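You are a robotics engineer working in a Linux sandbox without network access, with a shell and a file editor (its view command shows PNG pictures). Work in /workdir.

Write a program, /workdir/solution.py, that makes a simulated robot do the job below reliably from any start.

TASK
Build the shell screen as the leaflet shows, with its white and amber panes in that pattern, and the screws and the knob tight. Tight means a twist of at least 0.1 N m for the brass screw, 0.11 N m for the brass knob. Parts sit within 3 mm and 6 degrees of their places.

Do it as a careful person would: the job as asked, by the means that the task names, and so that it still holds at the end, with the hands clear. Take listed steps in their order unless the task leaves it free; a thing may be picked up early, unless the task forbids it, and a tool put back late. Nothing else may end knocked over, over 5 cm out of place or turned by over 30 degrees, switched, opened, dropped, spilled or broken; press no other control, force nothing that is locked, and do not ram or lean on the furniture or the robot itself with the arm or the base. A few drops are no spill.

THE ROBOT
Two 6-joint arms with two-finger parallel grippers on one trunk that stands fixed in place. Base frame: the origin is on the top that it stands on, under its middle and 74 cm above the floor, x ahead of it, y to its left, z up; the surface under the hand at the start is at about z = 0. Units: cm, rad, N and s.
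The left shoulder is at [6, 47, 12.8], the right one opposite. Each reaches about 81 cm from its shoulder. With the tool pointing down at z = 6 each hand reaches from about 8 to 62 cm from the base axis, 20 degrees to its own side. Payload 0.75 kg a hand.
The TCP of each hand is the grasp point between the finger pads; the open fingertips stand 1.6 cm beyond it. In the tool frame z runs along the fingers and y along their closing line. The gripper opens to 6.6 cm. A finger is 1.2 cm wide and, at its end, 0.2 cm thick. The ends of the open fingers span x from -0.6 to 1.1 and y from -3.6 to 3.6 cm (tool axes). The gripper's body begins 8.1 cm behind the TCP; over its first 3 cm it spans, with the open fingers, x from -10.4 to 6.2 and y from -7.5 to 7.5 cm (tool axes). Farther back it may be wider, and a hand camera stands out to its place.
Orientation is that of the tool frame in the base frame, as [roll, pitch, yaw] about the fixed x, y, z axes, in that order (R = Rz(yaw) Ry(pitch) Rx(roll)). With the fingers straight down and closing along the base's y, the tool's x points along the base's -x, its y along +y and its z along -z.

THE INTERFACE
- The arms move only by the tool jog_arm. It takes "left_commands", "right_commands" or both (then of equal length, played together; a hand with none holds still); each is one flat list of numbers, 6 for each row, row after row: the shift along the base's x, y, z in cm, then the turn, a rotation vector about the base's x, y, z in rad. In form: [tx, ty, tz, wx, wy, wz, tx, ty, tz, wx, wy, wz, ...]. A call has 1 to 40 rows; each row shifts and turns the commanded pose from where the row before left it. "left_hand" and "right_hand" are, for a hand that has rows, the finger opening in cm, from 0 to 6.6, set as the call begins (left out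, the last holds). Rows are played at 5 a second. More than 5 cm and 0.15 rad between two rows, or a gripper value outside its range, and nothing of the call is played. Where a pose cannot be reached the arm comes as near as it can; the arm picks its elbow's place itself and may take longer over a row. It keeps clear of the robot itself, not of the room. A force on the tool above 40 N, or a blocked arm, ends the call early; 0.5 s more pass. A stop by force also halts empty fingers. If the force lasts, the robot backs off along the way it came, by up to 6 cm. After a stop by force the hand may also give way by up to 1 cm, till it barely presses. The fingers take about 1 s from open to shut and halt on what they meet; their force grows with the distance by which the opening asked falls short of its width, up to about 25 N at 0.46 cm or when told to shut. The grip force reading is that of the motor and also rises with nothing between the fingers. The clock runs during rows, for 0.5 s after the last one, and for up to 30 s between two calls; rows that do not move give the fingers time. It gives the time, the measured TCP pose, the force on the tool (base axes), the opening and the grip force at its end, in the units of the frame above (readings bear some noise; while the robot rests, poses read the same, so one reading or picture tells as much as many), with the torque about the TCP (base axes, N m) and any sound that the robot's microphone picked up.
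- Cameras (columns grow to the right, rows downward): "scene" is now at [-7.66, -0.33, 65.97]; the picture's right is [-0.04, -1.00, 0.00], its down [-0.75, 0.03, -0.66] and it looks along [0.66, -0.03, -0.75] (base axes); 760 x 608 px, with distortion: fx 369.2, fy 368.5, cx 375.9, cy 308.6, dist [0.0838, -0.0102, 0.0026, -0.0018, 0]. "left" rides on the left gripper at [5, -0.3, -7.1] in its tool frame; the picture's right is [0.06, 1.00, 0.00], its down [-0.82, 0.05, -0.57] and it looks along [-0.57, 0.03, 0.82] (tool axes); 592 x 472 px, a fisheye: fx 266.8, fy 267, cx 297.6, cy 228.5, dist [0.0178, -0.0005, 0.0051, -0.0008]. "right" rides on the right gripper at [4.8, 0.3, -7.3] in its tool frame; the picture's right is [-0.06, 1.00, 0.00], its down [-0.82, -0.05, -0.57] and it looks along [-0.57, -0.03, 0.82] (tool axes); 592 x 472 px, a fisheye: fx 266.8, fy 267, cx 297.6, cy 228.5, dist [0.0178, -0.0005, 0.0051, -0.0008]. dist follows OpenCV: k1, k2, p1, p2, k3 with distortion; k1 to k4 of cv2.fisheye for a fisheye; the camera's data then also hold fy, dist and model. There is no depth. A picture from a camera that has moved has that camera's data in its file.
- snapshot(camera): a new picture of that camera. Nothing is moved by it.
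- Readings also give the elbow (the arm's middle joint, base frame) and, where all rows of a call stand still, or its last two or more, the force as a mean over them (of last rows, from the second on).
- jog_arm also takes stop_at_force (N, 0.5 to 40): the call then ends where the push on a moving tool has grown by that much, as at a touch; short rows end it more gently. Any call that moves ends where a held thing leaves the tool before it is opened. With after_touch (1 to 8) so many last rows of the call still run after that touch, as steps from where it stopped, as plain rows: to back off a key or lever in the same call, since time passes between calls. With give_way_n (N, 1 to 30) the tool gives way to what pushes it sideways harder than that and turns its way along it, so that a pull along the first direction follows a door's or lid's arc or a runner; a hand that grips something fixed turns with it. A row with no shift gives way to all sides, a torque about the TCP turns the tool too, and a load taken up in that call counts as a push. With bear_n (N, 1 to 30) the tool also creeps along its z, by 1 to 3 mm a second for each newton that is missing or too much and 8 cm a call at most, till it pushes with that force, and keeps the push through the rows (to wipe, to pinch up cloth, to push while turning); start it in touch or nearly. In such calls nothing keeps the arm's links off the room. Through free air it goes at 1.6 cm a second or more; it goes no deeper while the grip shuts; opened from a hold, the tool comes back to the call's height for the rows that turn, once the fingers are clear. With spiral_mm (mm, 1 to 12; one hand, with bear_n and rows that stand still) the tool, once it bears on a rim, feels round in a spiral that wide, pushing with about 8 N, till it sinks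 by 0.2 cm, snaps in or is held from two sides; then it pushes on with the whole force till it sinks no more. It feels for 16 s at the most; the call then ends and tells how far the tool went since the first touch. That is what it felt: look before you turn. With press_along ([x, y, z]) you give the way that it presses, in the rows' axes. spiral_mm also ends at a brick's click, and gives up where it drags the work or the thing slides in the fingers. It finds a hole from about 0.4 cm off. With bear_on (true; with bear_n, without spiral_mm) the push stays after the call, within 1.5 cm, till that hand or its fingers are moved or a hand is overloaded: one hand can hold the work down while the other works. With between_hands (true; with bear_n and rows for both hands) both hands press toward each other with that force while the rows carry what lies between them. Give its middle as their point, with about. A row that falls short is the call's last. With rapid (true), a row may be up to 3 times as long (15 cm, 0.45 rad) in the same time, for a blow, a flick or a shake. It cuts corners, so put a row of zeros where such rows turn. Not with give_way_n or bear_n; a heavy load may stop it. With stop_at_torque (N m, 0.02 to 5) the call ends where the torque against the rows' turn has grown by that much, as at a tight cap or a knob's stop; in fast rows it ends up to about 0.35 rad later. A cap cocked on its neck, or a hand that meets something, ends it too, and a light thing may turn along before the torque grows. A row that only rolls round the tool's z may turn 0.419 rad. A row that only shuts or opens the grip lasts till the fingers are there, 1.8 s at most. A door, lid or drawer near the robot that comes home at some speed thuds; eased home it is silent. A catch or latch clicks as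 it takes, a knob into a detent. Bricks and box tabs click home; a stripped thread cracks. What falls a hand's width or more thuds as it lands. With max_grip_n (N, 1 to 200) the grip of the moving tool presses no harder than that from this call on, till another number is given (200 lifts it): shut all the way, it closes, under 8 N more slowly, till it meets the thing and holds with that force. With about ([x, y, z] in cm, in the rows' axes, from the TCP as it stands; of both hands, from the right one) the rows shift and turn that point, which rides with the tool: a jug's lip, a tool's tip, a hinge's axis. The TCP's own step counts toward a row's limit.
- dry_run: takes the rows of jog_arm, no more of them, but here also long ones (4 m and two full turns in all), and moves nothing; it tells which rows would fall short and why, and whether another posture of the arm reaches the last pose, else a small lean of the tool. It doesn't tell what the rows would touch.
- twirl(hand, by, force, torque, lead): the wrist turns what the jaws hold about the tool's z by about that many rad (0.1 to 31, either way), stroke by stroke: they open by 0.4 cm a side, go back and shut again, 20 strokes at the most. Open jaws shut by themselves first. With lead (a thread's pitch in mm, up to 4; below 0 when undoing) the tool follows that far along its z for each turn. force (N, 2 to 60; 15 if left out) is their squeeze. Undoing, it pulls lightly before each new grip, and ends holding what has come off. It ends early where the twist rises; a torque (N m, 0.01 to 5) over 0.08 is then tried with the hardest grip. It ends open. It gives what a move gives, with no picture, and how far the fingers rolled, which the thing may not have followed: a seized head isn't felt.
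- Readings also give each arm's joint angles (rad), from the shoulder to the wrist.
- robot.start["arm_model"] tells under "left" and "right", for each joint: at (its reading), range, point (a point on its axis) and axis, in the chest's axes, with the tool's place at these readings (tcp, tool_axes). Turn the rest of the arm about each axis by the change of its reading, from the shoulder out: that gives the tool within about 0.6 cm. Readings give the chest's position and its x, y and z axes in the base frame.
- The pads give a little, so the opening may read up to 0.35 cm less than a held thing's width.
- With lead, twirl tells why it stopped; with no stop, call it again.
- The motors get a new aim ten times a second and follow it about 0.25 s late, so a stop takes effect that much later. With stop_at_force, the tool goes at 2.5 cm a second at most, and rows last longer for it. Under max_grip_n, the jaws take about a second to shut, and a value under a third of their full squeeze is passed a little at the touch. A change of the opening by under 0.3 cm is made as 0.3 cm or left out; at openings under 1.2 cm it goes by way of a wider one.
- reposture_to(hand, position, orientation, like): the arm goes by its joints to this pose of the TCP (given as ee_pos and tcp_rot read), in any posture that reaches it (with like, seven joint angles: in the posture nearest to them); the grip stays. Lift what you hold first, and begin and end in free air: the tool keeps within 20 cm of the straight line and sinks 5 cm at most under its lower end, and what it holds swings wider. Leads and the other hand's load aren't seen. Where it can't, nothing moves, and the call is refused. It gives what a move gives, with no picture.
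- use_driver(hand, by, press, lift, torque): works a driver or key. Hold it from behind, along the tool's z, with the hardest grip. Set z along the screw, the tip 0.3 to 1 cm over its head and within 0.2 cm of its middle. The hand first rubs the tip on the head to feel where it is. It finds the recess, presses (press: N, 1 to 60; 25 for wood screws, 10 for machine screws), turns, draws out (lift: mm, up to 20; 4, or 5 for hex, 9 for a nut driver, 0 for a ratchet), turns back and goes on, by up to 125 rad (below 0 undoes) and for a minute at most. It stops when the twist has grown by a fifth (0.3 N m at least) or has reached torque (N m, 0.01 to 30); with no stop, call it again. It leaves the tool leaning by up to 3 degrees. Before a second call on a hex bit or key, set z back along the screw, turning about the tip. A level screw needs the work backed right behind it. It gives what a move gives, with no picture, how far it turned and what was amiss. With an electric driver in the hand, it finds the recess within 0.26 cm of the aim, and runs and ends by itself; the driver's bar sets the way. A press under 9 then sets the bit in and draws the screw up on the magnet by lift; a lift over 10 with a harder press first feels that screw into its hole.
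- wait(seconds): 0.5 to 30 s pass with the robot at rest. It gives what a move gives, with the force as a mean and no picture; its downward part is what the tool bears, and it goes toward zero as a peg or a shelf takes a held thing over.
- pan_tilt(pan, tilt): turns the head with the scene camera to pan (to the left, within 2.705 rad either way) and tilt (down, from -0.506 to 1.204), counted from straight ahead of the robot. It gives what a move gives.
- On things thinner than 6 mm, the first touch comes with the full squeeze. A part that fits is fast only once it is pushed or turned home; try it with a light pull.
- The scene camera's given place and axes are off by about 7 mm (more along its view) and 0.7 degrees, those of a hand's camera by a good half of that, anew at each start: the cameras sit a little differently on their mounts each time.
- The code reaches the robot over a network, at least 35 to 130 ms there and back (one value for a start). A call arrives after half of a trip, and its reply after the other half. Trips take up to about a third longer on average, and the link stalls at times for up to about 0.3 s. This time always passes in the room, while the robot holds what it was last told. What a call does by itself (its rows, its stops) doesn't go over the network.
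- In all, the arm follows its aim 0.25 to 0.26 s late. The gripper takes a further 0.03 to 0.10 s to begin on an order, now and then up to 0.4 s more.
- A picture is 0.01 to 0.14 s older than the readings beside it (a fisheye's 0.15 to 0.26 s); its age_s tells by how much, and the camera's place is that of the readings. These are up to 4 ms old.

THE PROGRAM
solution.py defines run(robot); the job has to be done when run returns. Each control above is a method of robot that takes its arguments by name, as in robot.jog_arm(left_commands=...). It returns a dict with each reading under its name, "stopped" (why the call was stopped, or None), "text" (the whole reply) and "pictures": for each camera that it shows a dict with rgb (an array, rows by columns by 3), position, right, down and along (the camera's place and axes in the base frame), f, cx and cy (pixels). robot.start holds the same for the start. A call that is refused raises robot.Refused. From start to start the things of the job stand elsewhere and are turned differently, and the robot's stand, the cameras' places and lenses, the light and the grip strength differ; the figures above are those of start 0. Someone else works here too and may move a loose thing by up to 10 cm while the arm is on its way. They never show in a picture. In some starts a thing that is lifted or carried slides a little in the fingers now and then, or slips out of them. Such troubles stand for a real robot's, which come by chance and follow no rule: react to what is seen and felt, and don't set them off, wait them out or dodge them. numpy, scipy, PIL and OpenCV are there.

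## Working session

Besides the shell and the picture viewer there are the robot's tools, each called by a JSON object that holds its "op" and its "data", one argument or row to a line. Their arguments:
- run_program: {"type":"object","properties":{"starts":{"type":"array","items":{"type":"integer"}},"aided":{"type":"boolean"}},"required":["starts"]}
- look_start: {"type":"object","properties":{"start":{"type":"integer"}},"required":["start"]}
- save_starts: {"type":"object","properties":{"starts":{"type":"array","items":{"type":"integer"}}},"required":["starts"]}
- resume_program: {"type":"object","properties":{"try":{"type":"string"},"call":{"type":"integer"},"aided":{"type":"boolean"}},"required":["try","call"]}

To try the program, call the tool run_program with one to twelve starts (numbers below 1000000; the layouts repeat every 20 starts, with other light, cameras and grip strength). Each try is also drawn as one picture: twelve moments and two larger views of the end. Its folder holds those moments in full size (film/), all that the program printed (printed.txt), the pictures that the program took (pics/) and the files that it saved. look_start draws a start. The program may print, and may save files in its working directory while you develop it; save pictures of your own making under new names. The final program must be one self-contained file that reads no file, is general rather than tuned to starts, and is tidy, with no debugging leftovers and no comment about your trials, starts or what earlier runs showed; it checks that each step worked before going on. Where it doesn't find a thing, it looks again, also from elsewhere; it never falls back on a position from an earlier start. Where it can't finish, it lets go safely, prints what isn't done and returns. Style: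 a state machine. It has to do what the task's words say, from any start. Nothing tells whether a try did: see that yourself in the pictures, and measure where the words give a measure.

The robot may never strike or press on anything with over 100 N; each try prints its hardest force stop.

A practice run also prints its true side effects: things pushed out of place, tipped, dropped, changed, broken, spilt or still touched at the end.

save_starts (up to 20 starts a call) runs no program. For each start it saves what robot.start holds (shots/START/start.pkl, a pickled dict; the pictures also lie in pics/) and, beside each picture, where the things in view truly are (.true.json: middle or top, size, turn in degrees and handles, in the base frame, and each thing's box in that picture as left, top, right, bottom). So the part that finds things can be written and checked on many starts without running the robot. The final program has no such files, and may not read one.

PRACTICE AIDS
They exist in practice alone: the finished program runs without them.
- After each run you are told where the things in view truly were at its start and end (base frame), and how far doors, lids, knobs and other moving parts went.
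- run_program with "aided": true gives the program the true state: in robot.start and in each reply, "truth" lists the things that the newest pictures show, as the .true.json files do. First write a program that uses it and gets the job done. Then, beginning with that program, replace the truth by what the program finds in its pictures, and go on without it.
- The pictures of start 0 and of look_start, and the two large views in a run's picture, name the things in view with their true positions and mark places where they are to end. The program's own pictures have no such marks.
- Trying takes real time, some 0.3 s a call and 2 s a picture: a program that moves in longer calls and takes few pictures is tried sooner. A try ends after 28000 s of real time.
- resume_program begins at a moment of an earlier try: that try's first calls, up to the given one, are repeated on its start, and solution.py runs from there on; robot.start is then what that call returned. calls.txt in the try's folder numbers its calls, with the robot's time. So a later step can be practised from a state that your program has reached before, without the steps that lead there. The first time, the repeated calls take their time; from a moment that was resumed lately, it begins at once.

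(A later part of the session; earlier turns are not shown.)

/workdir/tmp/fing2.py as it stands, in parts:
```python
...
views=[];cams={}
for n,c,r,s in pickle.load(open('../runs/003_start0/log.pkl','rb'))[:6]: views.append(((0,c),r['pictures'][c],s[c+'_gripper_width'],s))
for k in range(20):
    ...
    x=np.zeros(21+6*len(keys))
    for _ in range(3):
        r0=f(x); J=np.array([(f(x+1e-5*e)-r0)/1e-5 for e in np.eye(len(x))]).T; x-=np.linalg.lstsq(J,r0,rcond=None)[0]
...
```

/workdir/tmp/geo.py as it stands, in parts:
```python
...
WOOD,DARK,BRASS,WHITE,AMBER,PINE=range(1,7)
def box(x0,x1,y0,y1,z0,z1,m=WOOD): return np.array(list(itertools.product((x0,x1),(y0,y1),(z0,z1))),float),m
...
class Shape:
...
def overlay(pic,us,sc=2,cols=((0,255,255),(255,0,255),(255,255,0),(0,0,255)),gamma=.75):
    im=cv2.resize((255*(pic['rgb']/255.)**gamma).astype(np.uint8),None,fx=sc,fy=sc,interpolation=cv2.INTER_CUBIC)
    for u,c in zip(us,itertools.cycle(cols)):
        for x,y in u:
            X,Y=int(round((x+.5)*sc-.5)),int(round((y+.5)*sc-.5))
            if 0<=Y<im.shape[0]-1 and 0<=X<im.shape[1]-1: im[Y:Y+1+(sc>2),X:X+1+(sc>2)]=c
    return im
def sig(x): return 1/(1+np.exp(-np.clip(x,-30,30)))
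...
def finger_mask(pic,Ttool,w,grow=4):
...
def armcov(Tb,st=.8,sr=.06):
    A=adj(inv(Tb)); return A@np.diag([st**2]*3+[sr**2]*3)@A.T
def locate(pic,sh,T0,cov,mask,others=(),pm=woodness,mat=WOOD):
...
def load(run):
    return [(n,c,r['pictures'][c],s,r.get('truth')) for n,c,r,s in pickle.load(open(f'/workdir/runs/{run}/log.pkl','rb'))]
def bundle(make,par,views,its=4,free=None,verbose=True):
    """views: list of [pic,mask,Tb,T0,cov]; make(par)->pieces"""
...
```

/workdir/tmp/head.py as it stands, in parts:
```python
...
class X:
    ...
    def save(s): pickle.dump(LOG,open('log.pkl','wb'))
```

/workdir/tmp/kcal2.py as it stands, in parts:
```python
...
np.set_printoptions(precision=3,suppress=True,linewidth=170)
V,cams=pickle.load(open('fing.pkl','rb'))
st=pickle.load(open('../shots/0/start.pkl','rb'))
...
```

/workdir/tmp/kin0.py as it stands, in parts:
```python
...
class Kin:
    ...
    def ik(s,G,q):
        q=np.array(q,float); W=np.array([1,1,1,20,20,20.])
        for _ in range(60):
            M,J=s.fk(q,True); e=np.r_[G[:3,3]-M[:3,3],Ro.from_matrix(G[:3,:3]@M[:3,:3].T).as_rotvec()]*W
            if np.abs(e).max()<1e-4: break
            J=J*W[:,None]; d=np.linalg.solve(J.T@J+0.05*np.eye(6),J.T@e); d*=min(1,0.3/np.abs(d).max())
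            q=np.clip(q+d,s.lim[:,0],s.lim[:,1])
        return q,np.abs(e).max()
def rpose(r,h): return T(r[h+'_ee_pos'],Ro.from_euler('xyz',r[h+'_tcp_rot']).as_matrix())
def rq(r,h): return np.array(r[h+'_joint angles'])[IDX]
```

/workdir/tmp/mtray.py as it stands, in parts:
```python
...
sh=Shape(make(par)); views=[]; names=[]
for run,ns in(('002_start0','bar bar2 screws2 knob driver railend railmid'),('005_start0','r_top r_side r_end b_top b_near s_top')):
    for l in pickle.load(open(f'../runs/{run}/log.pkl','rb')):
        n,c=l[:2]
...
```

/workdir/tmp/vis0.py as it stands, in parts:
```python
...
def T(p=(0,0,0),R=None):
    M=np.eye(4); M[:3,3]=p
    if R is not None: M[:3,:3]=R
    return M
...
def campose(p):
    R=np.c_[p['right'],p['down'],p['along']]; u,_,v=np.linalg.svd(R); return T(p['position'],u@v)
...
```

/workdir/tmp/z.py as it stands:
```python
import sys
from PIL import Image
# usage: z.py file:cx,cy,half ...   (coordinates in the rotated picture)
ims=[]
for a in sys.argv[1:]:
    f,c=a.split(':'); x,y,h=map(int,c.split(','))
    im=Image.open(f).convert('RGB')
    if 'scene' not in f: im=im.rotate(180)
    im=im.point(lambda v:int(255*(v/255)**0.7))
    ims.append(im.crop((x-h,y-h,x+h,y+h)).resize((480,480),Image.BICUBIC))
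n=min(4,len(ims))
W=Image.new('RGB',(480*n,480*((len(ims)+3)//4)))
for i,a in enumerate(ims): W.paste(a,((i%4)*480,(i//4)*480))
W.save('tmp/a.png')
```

```bash
cd /workdir/tmp; cat > st.py <<'E'
from kin0 import *
np.set_printoptions(precision=1,suppress=True,linewidth=170)
st=pickle.load(open('../shots/0/start.pkl','rb')); K=Kin(st,'left')
S=pickle.load(open('../runs/005_start0/steps.pkl','rb'))
q0=None
for i,((p,R),r) in enumerate(S):
    q=rq(r,'left'); qc,_=K.ik(T(p,R),q); q2,_=K.ik(rpose(r,'left'),q)
    if q0 is None: q0=q2
    if i%2==0 or i>95: print(i,'cmd',(qc-q0)*1e3,'lag',(qc-q2)*1e3,'xyz',(np.array(r['left_ee_pos'])-p)*10,r['left_ft_force'])
print(S[0][1]['text'])
E
python3 st.py
```

```text
0 cmd [ -3.3  20.9 -15.9   4.3   5.3   4.6] lag [ -3.3  20.9 -15.9   4.3   5.3   4.6] xyz [-1.9  3.   4.9] [-4.7, 8.7, -3.1]
2 cmd [ -7.3  24.  -20.6   4.3   7.    0.6] lag [ -4.9  19.2 -16.7   3.1   5.9  -1.1] xyz [-2.8  2.5  3.9] [-4.7, 10.1, -4.5]
4 cmd [-11.2  27.1 -25.5   4.3   8.7  -3.3] lag [ -4.9  16.7 -14.2   4.3   7.8  -2. ] xyz [-2.2  1.6  3.5] [-6.7, 13.6, -7.7]
6 cmd [-15.2  30.2 -30.4   4.3  10.4  -7.3] lag [ -5.5  15.2 -13.6   4.3   8.7  -3.6] xyz [-2.3  1.1  3. ] [-6.1, 14.0, -6.8]
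8 cmd [-15.2  30.2 -30.4   4.3  10.4  -7.3] lag [ -1.3  13.9 -10.    4.2   6.4   0.6] xyz [-0.4  1.6  3.5] [-4.0, 9.0, -3.8]
10 cmd [-11.2  27.1 -25.5   4.3   8.7  -3.3] lag [ 0.7  9.9 -5.   5.3  3.7  2.7] xyz [0.9 1.4 3.1] [3.1, -5.3, 5.1]
12 cmd [ -7.3  24.  -20.6   4.3   7.    0.6] lag [ 0.4  7.5 -5.   4.1  4.2  2.3] xyz [0.7 1.  2. ] [3.1, -7.9, 4.9]
14 cmd [ -3.3  20.9 -15.9   4.3   5.3   4.6] lag [ 1.8  3.2 -6.9  4.4  2.2  3.6] xyz [ 1.2  1.6 -0.6] [3.8, -7.6, 5.3]
16 cmd [  0.8  17.9 -11.2   4.3   3.6   8.6] lag [ 1.5  1.7 -5.3  4.4  2.1  3.3] xyz [ 1.2  1.2 -0.8] [2.3, -4.5, 2.8]
18 cmd [ 4.8 14.9 -6.5  4.3  1.9 12.7] lag [ 1.9 -0.6 -3.4  4.4  2.5  3.7] xyz [ 1.6  0.7 -1.3] [1.6, -2.9, 2.1]
20 cmd [ 8.8 11.9 -2.   4.3  0.3 16.7] lag [ 3.5 -2.6 -2.7  5.1  0.6  5.4] xyz [ 2.4  1.1 -2. ] [4.0, -9.1, 4.6]
22 cmd [12.9  9.   2.5  4.3 -1.2 20.7] lag [ 1.1 -6.5 -3.3  5.3  0.7  3. ] xyz [ 1.5  0.5 -4. ] [4.9, -11.7, 4.3]
24 cmd [12.9  9.   2.5  4.3 -1.2 20.7] lag [-0.2 -6.4 -3.9  5.3  1.1  1.6] xyz [ 0.9  0.3 -4.1] [0.1, 1.6, -2.1]
26 cmd [ 8.8 11.9 -2.   4.3  0.3 16.7] lag [-3.6 -2.1 -8.2  4.3  2.8 -1.8] xyz [-1.   0.4 -3.4] [-1.5, 1.4, -2.7]
28 cmd [ 4.8 14.9 -6.5  4.3  1.9 12.7] lag [-5.1 -0.6 -9.2  4.3  2.3 -3.3] xyz [-1.8  0.5 -3. ] [-3.3, 8.8, -6.5]
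30 cmd [  0.8  17.9 -11.2   4.3   3.6   8.6] lag [ -5.4   4.7 -11.3   4.4   5.   -3.5] xyz [-2.   0.7 -1.2] [-4.5, 11.1, -7.4]
32 cmd [-2.1 15.6 -7.6  4.3  2.3  5.8] lag [-5.9  2.4 -6.3  4.4  2.4 -4. ] xyz [-2.   0.1 -0.8] [2.0, -9.1, 4.8]
34 cmd [-3.7  8.1  3.9  4.3 -1.7  4.2] lag [-4.4 -5.4  1.3  5.6 -1.4 -2.5] xyz [-0.7 -0.7 -2.1] [3.6, -10.5, 4.7]
36 cmd [-5.3  0.6 15.4  4.3 -5.7  2.6] lag [ -3.2 -12.8   2.5   3.6  -3.5  -1.4] xyz [-0.4 -1.  -5.1] [4.4, -12.2, 4.7]
38 cmd [-7.  -6.7 26.6  4.3 -9.6  0.9] lag [ -3.4 -19.    2.6   4.8  -1.3  -1.5] xyz [ 0.1 -1.8 -7.9] [5.6, -14.8, 4.8]
40 cmd [-7.  -6.7 26.6  4.3 -9.6  0.9] lag [ -3.  -17.6  -2.6   4.1  -0.2  -1.2] xyz [-0.2 -1.  -8.8] [5.3, -12.6, 3.4]
42 cmd [-5.3  0.6 15.4  4.3 -5.7  2.6] lag [ -1.7  -9.4 -13.4   4.8   5.2   0.1] xyz [-0.1  0.7 -8.3] [-1.2, 4.6, -5.8]
44 cmd [-3.7  8.1  3.9  4.3 -1.7  4.2] lag [ -0.2  -1.  -21.    5.3   9.2   1.6] xyz [ 0.2  2.1 -6.7] [-1.5, 5.9, -6.2]
46 cmd [-2.1 15.6 -7.6  4.3  2.3  5.8] lag [  0.3   5.6 -14.4   6.3   6.    2.2] xyz [ 0.6  2.2 -1.7] [-3.9, 10.9, -6.6]
48 cmd [ -0.5  23.2 -19.4   4.3   6.5   7.4] lag [  0.   14.  -15.3   5.2   6.3   1.9] xyz [0.  2.8 1.9] [-5.2, 14.0, -7.5]
50 cmd [  1.1  30.8 -31.3   4.3  10.8   9. ] lag [  1.8  17.2 -17.4   4.2   6.8   3.7] xyz [0.4 3.5 2.8] [-5.8, 14.1, -6.8]
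52 cmd [  2.7  38.5 -43.3   4.3  15.1  10.6] lag [  2.5  15.2 -15.6   5.2   5.4   4.5] xyz [1.  3.5 2.4] [-4.9, 14.1, -6.3]
54 cmd [  4.3  46.3 -55.6   4.3  19.5  12.2] lag [  0.5  17.8 -20.1   5.2   7.3   2.5] xyz [-0.1  3.7  2.3] [-5.1, 14.0, -6.7]
56 cmd [  4.3  46.3 -55.6   4.3  19.5  12.2] lag [-0.2 12.4 -9.4  5.9  4.7  1.9] xyz [0.4 2.  3. ] [-2.6, 6.2, -2.8]
58 cmd [  2.7  38.5 -43.3   4.3  15.1  10.6] lag [-0.8  4.8  0.5  4.2  1.3  1.1] xyz [0.4 0.2 2.4] [0.9, -3.9, 2.8]
60 cmd [  1.1  30.8 -31.3   4.3  10.8   9. ] lag [-2.6 -1.9 -3.7  5.1  1.  -0.7] xyz [-0.3  0.2 -2. ] [3.5, -10.4, 5.7]
62 cmd [ -0.5  23.2 -19.4   4.3   6.5   7.4] lag [ -3.5 -10.7   3.9   5.4  -2.3  -1.5] xyz [-0.1 -1.2 -3.8] [3.4, -8.7, 4.5]
64 cmd [ -1.3  19.9 -19.3   4.3   9.7   6.6] lag [ -3.3 -13.9   2.2   4.7  -0.1  -1.4] xyz [ 0.  -1.6 -5.8] [0.5, -3.4, -1.7]
66 cmd [ -1.3  21.  -31.1   4.3  20.4   6.6] lag [ -3.3 -10.1  -9.8   5.4   4.9  -3.4] xyz [-0.4 -0.3 -7.6] [-2.4, 5.2, -6.5]
68 cmd [ -1.3  22.2 -43.1   4.3  31.1   6.7] lag [ -3.4  -7.5 -15.2   5.4   7.8  -3.3] xyz [-0.6  0.2 -8. ] [-1.6, 5.7, -5.2]
70 cmd [ -1.3  23.6 -55.3   4.3  42.    6.7] lag [-3.  -7.4 -7.3  5.2  2.  -3. ] xyz [-0.4  0.  -5.6] [-2.8, 7.7, -6.1]
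72 cmd [ -1.3  23.6 -55.3   4.3  42.    6.7] lag [-2.9 -8.2  2.3  4.7 -6.  -2.8] xyz [-0.4 -0.1 -3.1] [3.2, -8.2, 3.0]
74 cmd [ -1.3  22.2 -43.1   4.3  31.1   6.7] lag [-2.3 -8.4 -0.   4.7 -3.4 -2.3] xyz [-0.1 -0.1 -3.9] [4.6, -11.6, 5.6]
76 cmd [ -1.3  21.  -31.1   4.3  20.4   6.6] lag [-2.9 -8.9 -0.3  4.7 -2.7 -2.9] xyz [-0.3 -0.3 -4.2] [5.2, -12.2, 4.6]
78 cmd [ -1.3  19.9 -19.3   4.3   9.7   6.6] lag [-3.1 -8.7  0.4  5.4 -0.8 -3.1] xyz [-0.1 -0.7 -3.9] [4.6, -12.1, 5.7]
80 cmd [-1.3 18.9 -7.8  4.3 -0.9  6.6] lag [-2.7 -9.4  8.2  6.1 -5.2 -2.7] xyz [ 0.4 -1.1 -1.9] [3.9, -11.4, 5.0]
82 cmd [ -1.3  18.1   3.6   4.3 -11.3   6.6] lag [-2.3 -9.6 -0.6  4.7 -1.7 -2.5] xyz [ 0.  -0.3 -4.6] [3.4, -13.4, 4.7]
84 cmd [ -1.3  17.4  14.7   4.3 -21.7   6.6] lag [-1.8 -9.5 -1.3  5.2 -1.9 -2.1] xyz [ 0.2  0.  -4.8] [4.6, -12.8, 5.5]
86 cmd [ -1.3  16.8  25.6   4.3 -32.1   6.6] lag [-1.9 -9.1 -3.2  4.7  0.5 -1.2] xyz [ 0.1 -0.1 -5.2] [5.3, -12.2, 4.3]
88 cmd [ -1.3  16.8  25.6   4.3 -32.1   6.6] lag [-2.  -8.1 -9.5  4.7  5.8 -1.3] xyz [ 0.   0.1 -6.6] [3.8, -8.8, 2.3]
90 cmd [ -1.3  17.4  14.7   4.3 -21.7   6.6] lag [ -2.   -7.3 -19.5   5.5   9.6  -2.3] xyz [-0.3  1.2 -9.2] [-1.1, 3.8, -6.3]
92 cmd [ -1.3  18.1   3.6   4.3 -11.3   6.6] lag [ -2.   -4.3 -19.2   4.5   8.   -2.2] xyz [-0.6  1.5 -7.7] [-2.6, 5.9, -6.4]
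94 cmd [-1.3 18.9 -7.8  4.3 -0.9  6.6] lag [ -1.4  -3.6 -19.2   4.6   7.4   0.4] xyz [-0.4  1.7 -7.4] [-2.7, 6.7, -6.7]
96 cmd [ -6.5  44.  -68.9  13.9  55.6   6.1] lag [ -4.4  19.2 -18.2   9.1   6.8   1.8] xyz [-1.5  3.1  3.5] [-6.9, 14.0, -7.1]
97 cmd [-35.8  16.8   9.5  21.2  -2.2 -70.9] lag [-1.1 -8.9 -7.2  4.5  5.8 -4.2] xyz [ 0.6 -0.3 -6.3] [5.5, -14.0, 4.7]
98 cmd [ 28.3  -2.5  53.7  26.3 -40.7  11.4] lag [  3.4 -22.2   5.6   7.9  -6.4   6. ] xyz [ 3.4 -0.1 -8.5] [6.2, -14.6, 4.4]
99 cmd [-21.   10.6   3.8  18.7  18.   35.6] lag [ -1.3  -8.1 -26.5   3.   13.9   7.8] xyz [ -0.6   1.4 -11.6] [-1.9, 4.4, -6.1]
100 cmd [-20.1  38.4 -23.1  13.3  10.3 -43.8] lag [ -0.1  17.  -19.9   0.5   5.8  -0.8] xyz [-1.4  3.4  1.9] [-6.2, 12.9, -7.1]
101 cmd [21.7 19.3 -9.  -8.2  7.4 47.6] lag [ 1.8 -3.6 -8.5  0.4  6.5  6.1] xyz [ 0.9  0.3 -4.2] [4.4, -10.1, 5.0]
102 cmd [   3.8   74.8 -120.1   19.1  122.8   65.2] lag [ -2.3  13.6 -15.4   3.   11.4   2.6] xyz [-1.   1.1  1.7] [-6.2, 12.9, -6.5]
103 cmd [  6.1  38.8 -48.4 -75.1  52.1  -4. ] lag [  0.4 -21.7   0.1  -0.4   1.4   2. ] xyz [  0.8  -1.9 -10. ] [5.0, -11.2, 2.7]
104 cmd [-33.2  19.  -22.3  -8.8  32.5 -68.8] lag [ -4.8 -28.8  11.    9.2  -9.5  -7.5] xyz [  0.6  -2.3 -10. ] [6.2, -16.7, 5.4]
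105 cmd [-3.6 -6.8 16.  51.8  1.3 32.7] lag [  1.1 -22.6  -1.    7.4   3.2   0.5] xyz [  2.7  -1.4 -10.7] [7.1, -15.6, 4.7]
106 cmd [  15.2   45.7 -101.2   -1.    52.2    5.1] lag [  3.4  14.8 -11.5  -1.2   3.7  -3.4] xyz [0.4 2.9 3.5] [-4.6, 15.5, -7.3]
107 cmd [-28.6  16.1 -25.2 -11.6  37.5 -99.2] lag [ -6.2 -15.8  12.   -4.3  -9.   -6.9] xyz [-2.8 -3.  -3.7] [3.9, -11.0, 4.8]
108 cmd [ -13.5   95.2 -182.     5.1  137.1  -51.8] lag [ -4.2  15.8 -12.7   7.6   5.6   1.5] xyz [-1.3  1.9  3.7] [-5.6, 16.4, -7.8]
109 cmd [-29.6 -57.2  98.   36.4 -54.9 -42.6] lag [ -6.5 -14.3  -8.    1.8   0.   -0.6] xyz [-2.5 -0.6 -8.8] [6.3, -14.5, 4.7]
time_s: 27.6
left_ee_pos: [23.11, 4.3, 21.49]
left_tcp_rot: [-3.135, 0.009, 2.977]
left_ft_force: [-4.7, 8.7, -3.1]
left_mean force: [-4.5, 9.68, -4.04]
left_torque: [-0.05, 0.02, -0.05]
left_gripper_width: 6.57
left_grip_force: 0.1
left_joint angles: [1.19, 0.353, 0.0, 1.134, -0.003, 1.646, 1.026]
left_elbow: [11.91, 32.2, 38.89]
right_ee_pos: [24.86, -30.07, 23.08]
right_tcp_rot: [3.141, -0.005, 3.138]
right_ft_force: [1.8, 2.5, -0.8]
right_mean force: [2.33, 2.44, 0.09]
right_torque: [-0.05, 0.02, -0.01]
right_gripper_width: 6.59
right_grip_force: 0.1
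right_joint angles: [0.728, -0.346, 0.0, 1.916, 0.005, 1.576, 0.731]
right_elbow: [2.59, -49.99, 42.99]
left joints allow a turn about the tool's z of: [4.014, -1.92]
chest position: [0.0, -0.01, 12.78]
chest axes: [[1.0, 0.0, 0.0], [0.0, 1.0, 0.0], [0.0, 0.0, 1.0]]
head pan, tilt: [-0.038, 0.85]
```

```bash
cd /workdir
python3 - <<'E'
import pickle,sys
from PIL import Image
for run in('004','003','002'):
    for l in pickle.load(open(f'runs/{run}_start0/log.pkl','rb')):
        if l[1]=='left' or l[0].startswith('tenon'): Image.fromarray(l[2]['pictures'][l[1]]['rgb']).save(f'tmp/{l[0]}.png')
E
python3 tmp/z.py tmp/pane_face.png:300,300,75 tmp/pane_edge.png:305,285,85 tmp/pane_edge.png:115,280,75 tmp/p_top.png:200,320,60 tmp/p_top.png:320,265,50 tmp/tenon_a.png:285,265,35 tmp/tenon_c.png:290,250,60 tmp/tenon_d.png:290,250,60
```

```text
(no output)
```

View /workdir/tmp/a.png

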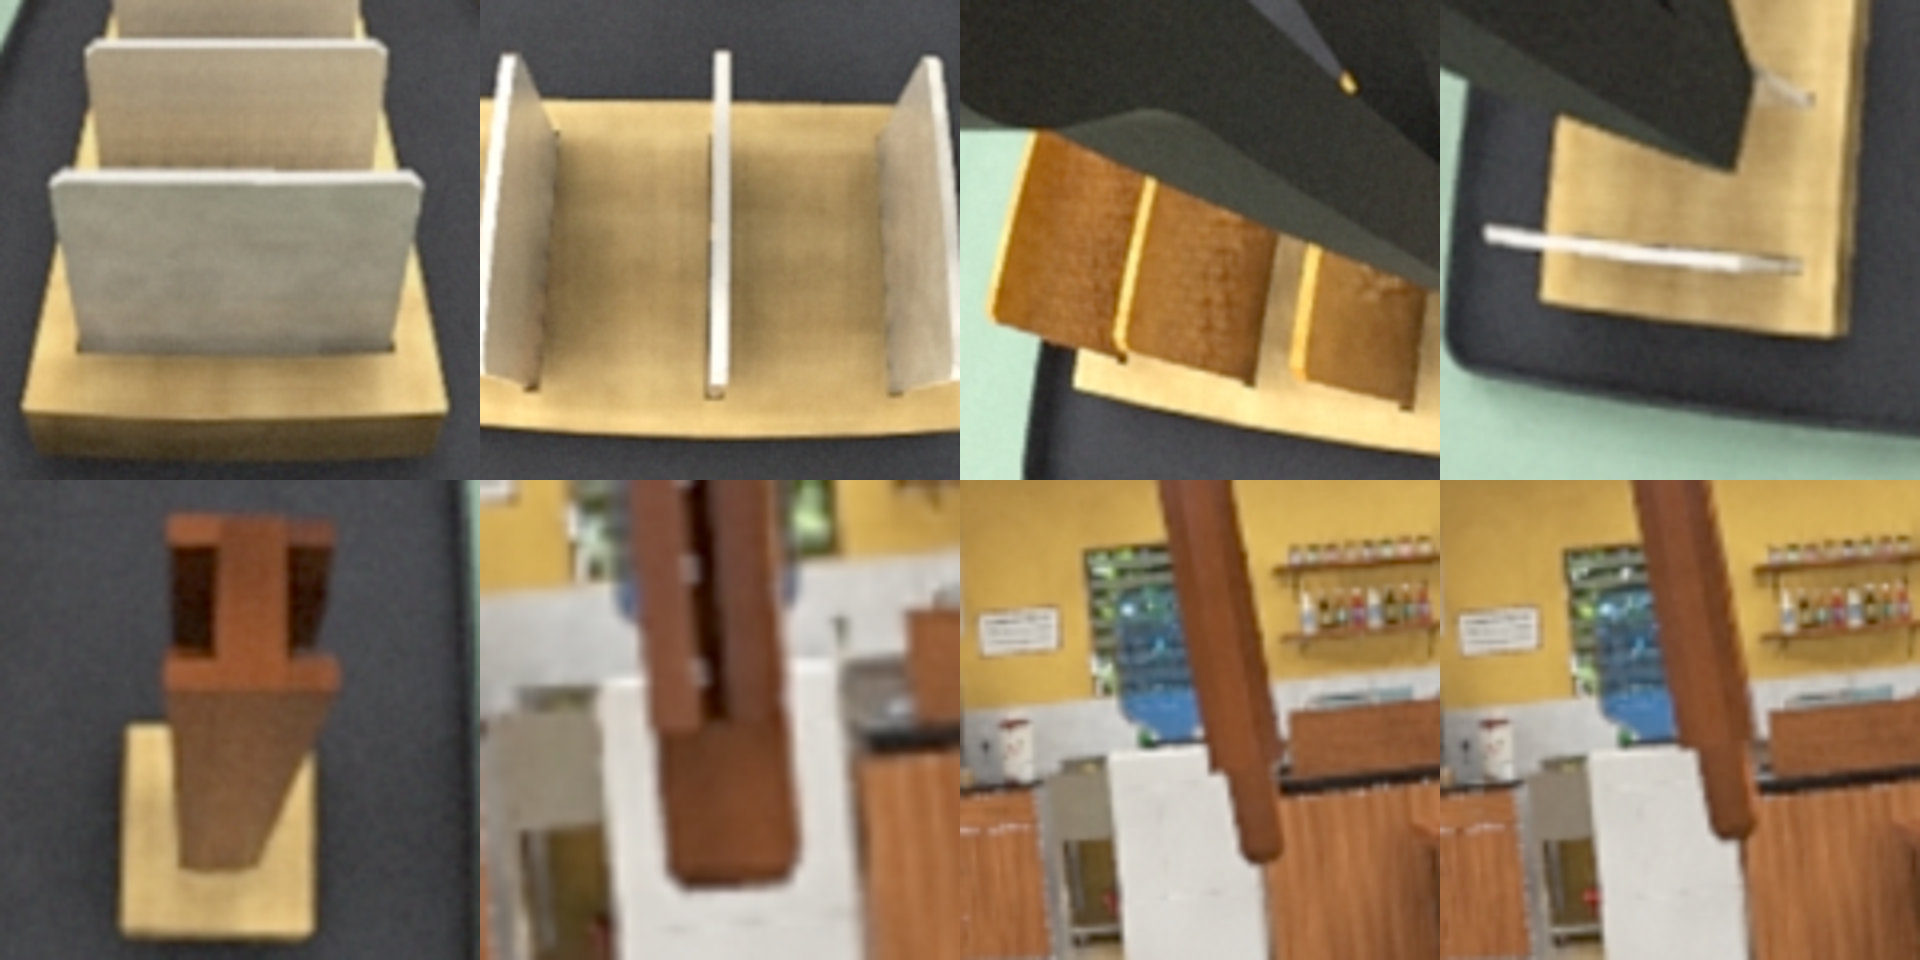

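```bash
cd /workdir/tmp; cat > mleft.py <<'E'
from geo import *
import geo
np.set_printoptions(precision=2,suppress=True,linewidth=170)
V,cams=pickle.load(open('fing.pkl','rb'))
par=dict(rx=34.05,ry=31.65,ra=-100.,rl=11.3,rw=3.8,rh=1.9,pitch=4.,pw=3.,pt=.12,ch=.25,top=6.4,
 x0=26.2,y0=21.9,x1=38.,y1=19.8,a=-100.,hx=1.5,hy=1.8,hh=2.0,wx=.75,wy=.8,web=.27,gw=.18,gm=.55,fz=1.,ptop=16.2,tx=8.,)
def put(ps,x,y,a,z=0): return [(ap(T([x,y,z],rz(a)),v),m) for v,m in ps]
def cheek(x0,x1,s,p,z0,z1):
    return np.array([(x,s*y,z) for x in(x0,x1) for y,z in((p['wy'],z0),(p['gw'],z0),(p['gw'],z1-p['fz']),(p['gm'],z1),(p['wy'],z1))]),WOOD
def make(p):
    o=[box(-p['rw'],p['rw'],-p['rl'],p['rl'],.4,p['rh'],PINE)]
    for i in range(6):
        y=(i-2.5)*p['pitch']
        o.append((np.array([(s*x,y+t,z) for s in(1,-1) for t in(-p['pt'],p['pt']) for x,z in((p['pw'],p['rh']),(p['pw'],p['top']-p['ch']),(p['pw']-p['ch'],p['top']))]),WHITE if i<3 else AMBER))
    o=put(o,p['rx'],p['ry'],p['ra'])
    for i in range(2):
        o+=put([box(-p['hx'],p['hx'],-p['hy'],p['hy'],.4,p['hh'],PINE),box(-p['web'],p['web'],-p['wy'],p['wy'],p['hh'],p['ptop'])]+[cheek(s*p['web'],s*p['wx'],k,p,p['hh'],p['ptop']) for s in(1,-1) for k in(1,-1)],p[f'x{i}'],p[f'y{i}'],p['a'])
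    return o
def pine(c):
    c=c.astype(np.float32); r,g,b=c[...,0],c[...,1],c[...,2]
    return sig((r-100)/15)*sig((r-g)/4)
sh=Shape(make(par)); views=[]; names=[]
for run,ns in(('004_start0','l_top l_diag p_top p_mouth pane_face pane_edge'),('002_start0','post post2 pane'),('003_start0','post_pre')):
    for l in pickle.load(open(f'../runs/{run}/log.pkl','rb')):
        n,c=l[:2]
        if n not in ns.split(): continue
        pic=l[2]['pictures'][c]; T0=inv(campose(pic)); cov=armcov(T0); mask=finger_mask(pic,cams[0,c],l[3]['left_gripper_width'])
        Tb,C,e,o,sc=locate(pic,sh,T0,cov,mask,pm=pine,mat=PINE); views.append([pic,mask,Tb,T0,cov]); names.append(n)
        d=inv(Tb)@inv(campose(pic)); print(n,round(sc,2),np.median(np.abs(o[3])).round(2),(inv(Tb))[:3,3]-pic['position'],np.degrees(lg(d)[3:]))
for _ in range(2): keep=bundle(make,par,views,7,[k for k in par if k not in('pitch','tx','rx','ry','ra')])
out=[]
for n,(x,y,h) in (('pane_face',(300,300,80)),('pane_edge',(305,285,80)),('pane_edge',(305,150,40)),('p_top',(320,265,60)),('p_mouth',(310,280,60)),('p_mouth',(300,360,40)),('l_top',(280,300,120)),('l_diag',(280,300,120))):
    i=names.index(n); sc=240//h; im=overlay(views[i][0],[keep[i][3]],sc)[::-1,::-1]
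    out.append(cv2.resize(im[(y-h)*sc:(y+h)*sc,(x-h)*sc:(x+h)*sc],(480,480)))
cv2.imwrite('a.png',np.vstack([np.hstack(out[i:i+4]) for i in range(0,len(out),4)])[...,::-1])
E
python3 mleft.py
```

```text
l_top 0.65 0.91 [ 0.74 -0.81 -0.83] [ 0.94 -1.78 -1.52]
l_diag 0.6 0.67 [ 0.66 -0.56 -0.77] [ 2.29 -3.92 -1.3 ]
p_top 0.42 0.79 [ 0.57  0.3  -0.65] [ 0.66 -3.93 -1.42]
p_mouth 0.56 0.81 [ 0.07 -0.21 -1.27] [-0.11 -3.04 -1.43]
pane_face 0.54 0.93 [ 0.69 -0.16 -0.23] [ 1.66 -2.56 -1.77]
pane_edge 0.59 0.7 [ 0.18 -2.01 -0.02] [ 4.11 -3.54 -2.65]Traceback (most recent call last):
  File "/workdir/tmp/mleft.py", line 27, in <module>
    pic=l[2]['pictures'][c]; T0=inv(campose(pic)); cov=armcov(T0); mask=finger_mask(pic,cams[0,c],l[3]['left_gripper_width'])
                                                                                                  ~^^^
IndexError: tuple index out of range
```

View /workdir/tmp/a.png

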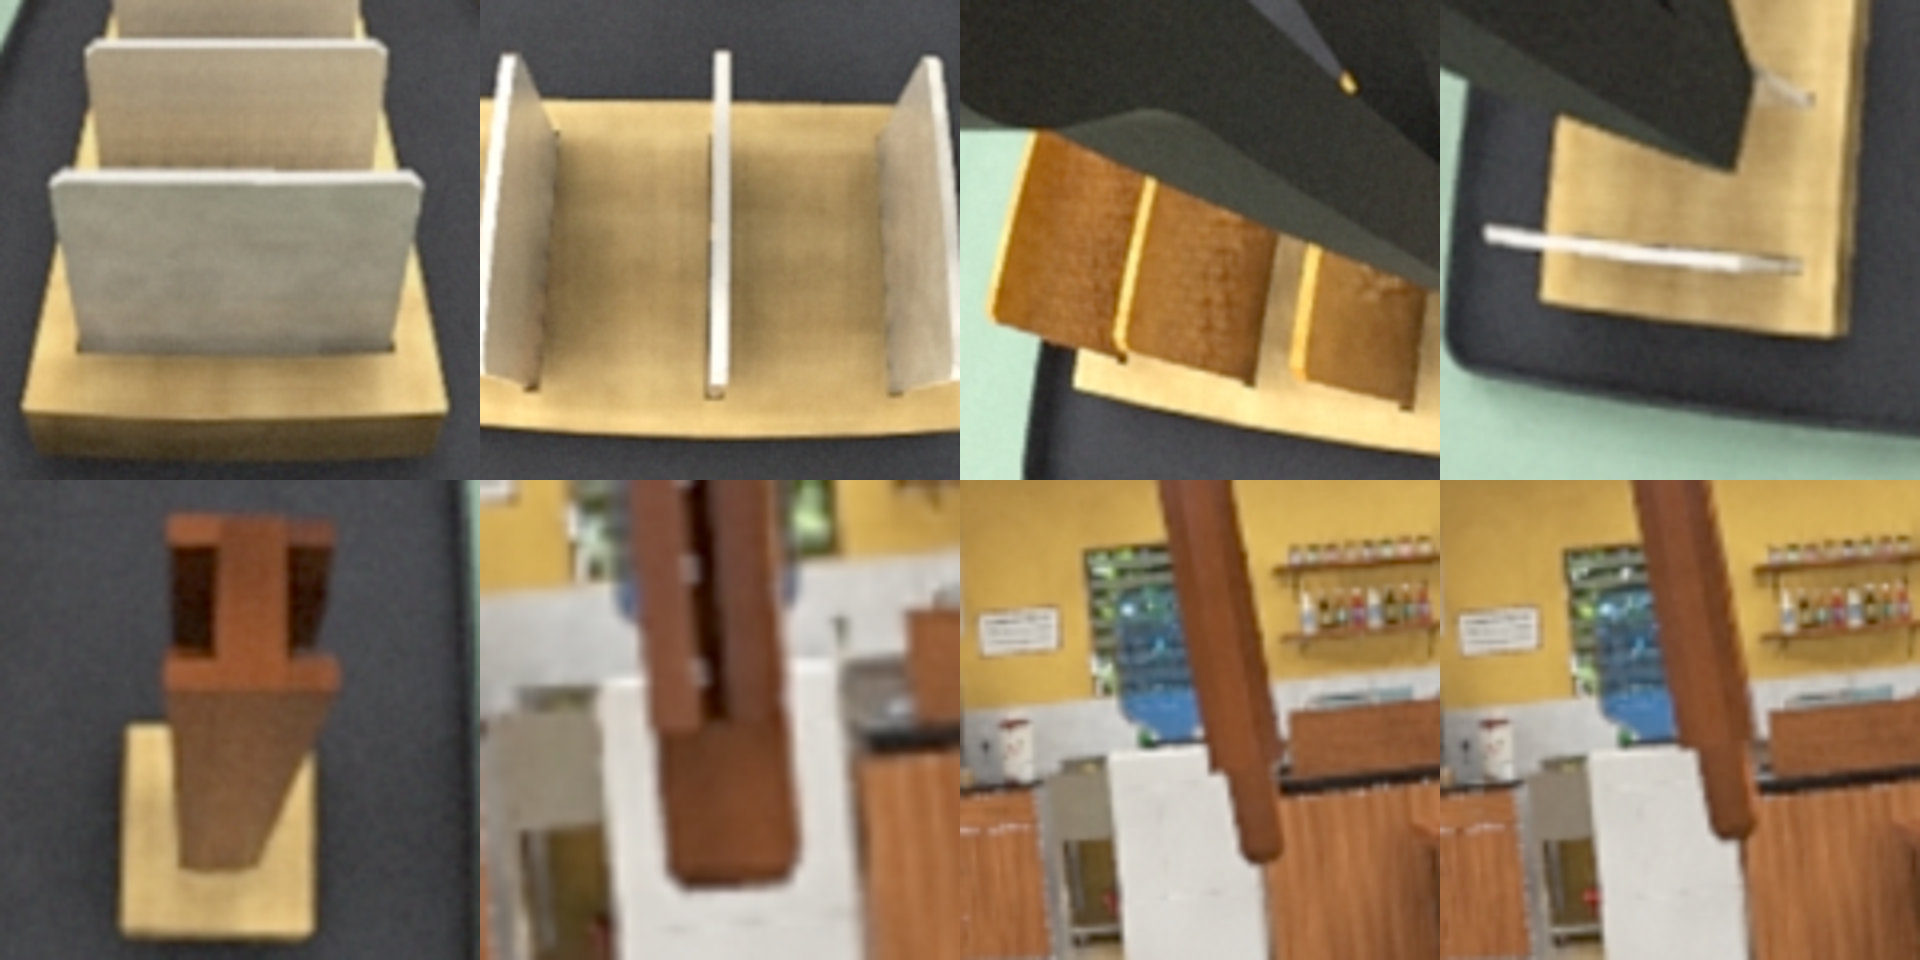

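```bash
cd /workdir/tmp; python3 - <<'E'
s=open('mleft.py').read()
s=s.replace("T0=inv(campose(pic)); cov=armcov(T0); mask=finger_mask(pic,cams[0,c],l[3]['left_gripper_width'])","T0=inv(K.fk(K.ik(campose(pic)@inv(M0),[.6,0,1.6,0,1.3,0])[0]+[.021,.004,.001,-.06,-.014,-.01])@inv(cams[0,c])); cov=armcov(T0,.3,.01); mask=finger_mask(pic,cams[0,c],6.59 if n!='post_pre' else 4)")
s=s.replace("sh=Shape(make(par));","st=pickle.load(open('../shots/0/start.pkl','rb')); K=Kin(st,'left'); M0=inv(rpose(st,'left'))@campose(st['pictures']['left'])\nsh=Shape(make(par));")
s=s.replace("rl=11.3,rw=3.8,rh=1.9","rl=11.3,rw=3.7,rh=2.4").replace("hx=1.5,hy=1.8,hh=2.0","hx=1.55,hy=1.85,hh=2.3")
s=s.replace("('pitch','tx','rx','ry','ra')","('tx',)").replace("for _ in range(2)","for _ in range(3)")
open('mleft.py','w').write(s)
E
python3 mleft.py | grep -v median
```

```text
l_top 0.53 0.77 [ 0.38 -1.44 -0.58] [ 2.24 -2.62 -1.78]
l_diag 0.51 0.87 [ 1.1  -0.29 -0.66] [ 1.82 -2.96 -1.19]
p_top 0.42 0.86 [ 0.73  0.17 -0.78] [ 1.24 -3.44 -1.48]
p_mouth 0.6 0.6 [ 0.28 -0.93  0.08] [ 2.19 -3.27 -1.45]
pane_face 0.47 0.99 [0.79 0.01 0.31] [ 1.51 -1.39 -2.07]
pane_edge 0.47 0.48 [ 0.38 -1.53  0.12] [ 2.17 -2.51 -2.68]
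post 0.44 0.87 [ 0.78 -0.07 -0.16] [ 1.39 -2.99 -1.37]
post2 0.53 0.5 [ 0.48 -1.23  0.13] [ 1.85 -3.09 -1.46]
pane 0.52 1.03 [ 0.88  0.31 -0.17] [ 1.93 -1.74 -2.29]
post_pre 0.51 0.64 [ 0.24 -1.34  0.12] [ 1.79 -3.4  -1.12]
{'rx': (34.175, 0.089), 'ry': (31.779, 0.087), 'ra': (-100.068, 0.14), 'rl': (11.778, 0.044), 'rw': (3.962, 0.015), 'rh': (1.374, 0.033), 'pitch': (4.057, 0.015), 'pw': (3.081, 0.012), 'pt': (0.145, 0.002), 'ch': (0.165, 0.018), 'top': (5.937, 0.032), 'x0': (26.217, 0.085), 'y0': (21.741, 0.087), 'x1': (38.201, 0.098), 'y1': (19.586, 0.094), 'a': (-99.992, 0.194), 'hx': (1.679, 0.013), 'hy': (2.06, 0.01), 'hh': (1.821, 0.035), 'wx': (0.739, 0.005), 'wy': (0.812, 0.005), 'web': (0.314, 0.007), 'gw': (0.169, 0.008), 'gm': (0.545, 0.009), 'fz': (0.978, 0.067), 'ptop': (15.777, 0.058)}
{'rx': (34.38, 0.089), 'ry': (31.769, 0.087), 'ra': (-100.104, 0.138), 'rl': (12.065, 0.045), 'rw': (4.082, 0.015), 'rh': (0.769, 0.034), 'pitch': (4.16, 0.015), 'pw': (3.124, 0.012), 'pt': (0.151, 0.002), 'ch': (0.217, 0.014), 'top': (5.417, 0.033), 'x0': (26.224, 0.085), 'y0': (21.603, 0.087), 'x1': (38.508, 0.098), 'y1': (19.402, 0.095), 'a': (-100.196, 0.18), 'hx': (1.886, 0.01), 'hy': (2.097, 0.01), 'hh': (1.232, 0.034), 'wx': (0.764, 0.005), 'wy': (0.826, 0.005), 'web': (0.317, 0.006), 'gw': (0.167, 0.007), 'gm': (0.558, 0.008), 'fz': (0.993, 0.057), 'ptop': (15.545, 0.056)}
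{'rx': (34.374, 0.089), 'ry': (31.778, 0.087), 'ra': (-100.131, 0.138), 'rl': (12.035, 0.044), 'rw': (4.072, 0.015), 'rh': (0.856, 0.028), 'pitch': (4.149, 0.015), 'pw': (3.113, 0.012), 'pt': (0.15, 0.002), 'ch': (0.207, 0.015), 'top': (5.492, 0.03), 'x0': (26.235, 0.085), 'y0': (21.641, 0.087), 'x1': (38.488, 0.098), 'y1': (19.438, 0.094), 'a': (-100.237, 0.179), 'hx': (1.882, 0.009), 'hy': (2.09, 0.01), 'hh': (1.313, 0.029), 'wx': (0.762, 0.005), 'wy': (0.824, 0.005), 'web': (0.316, 0.006), 'gw': (0.166, 0.007), 'gm': (0.556, 0.008), 'fz': (0.99, 0.053), 'ptop': (15.592, 0.056)}
```

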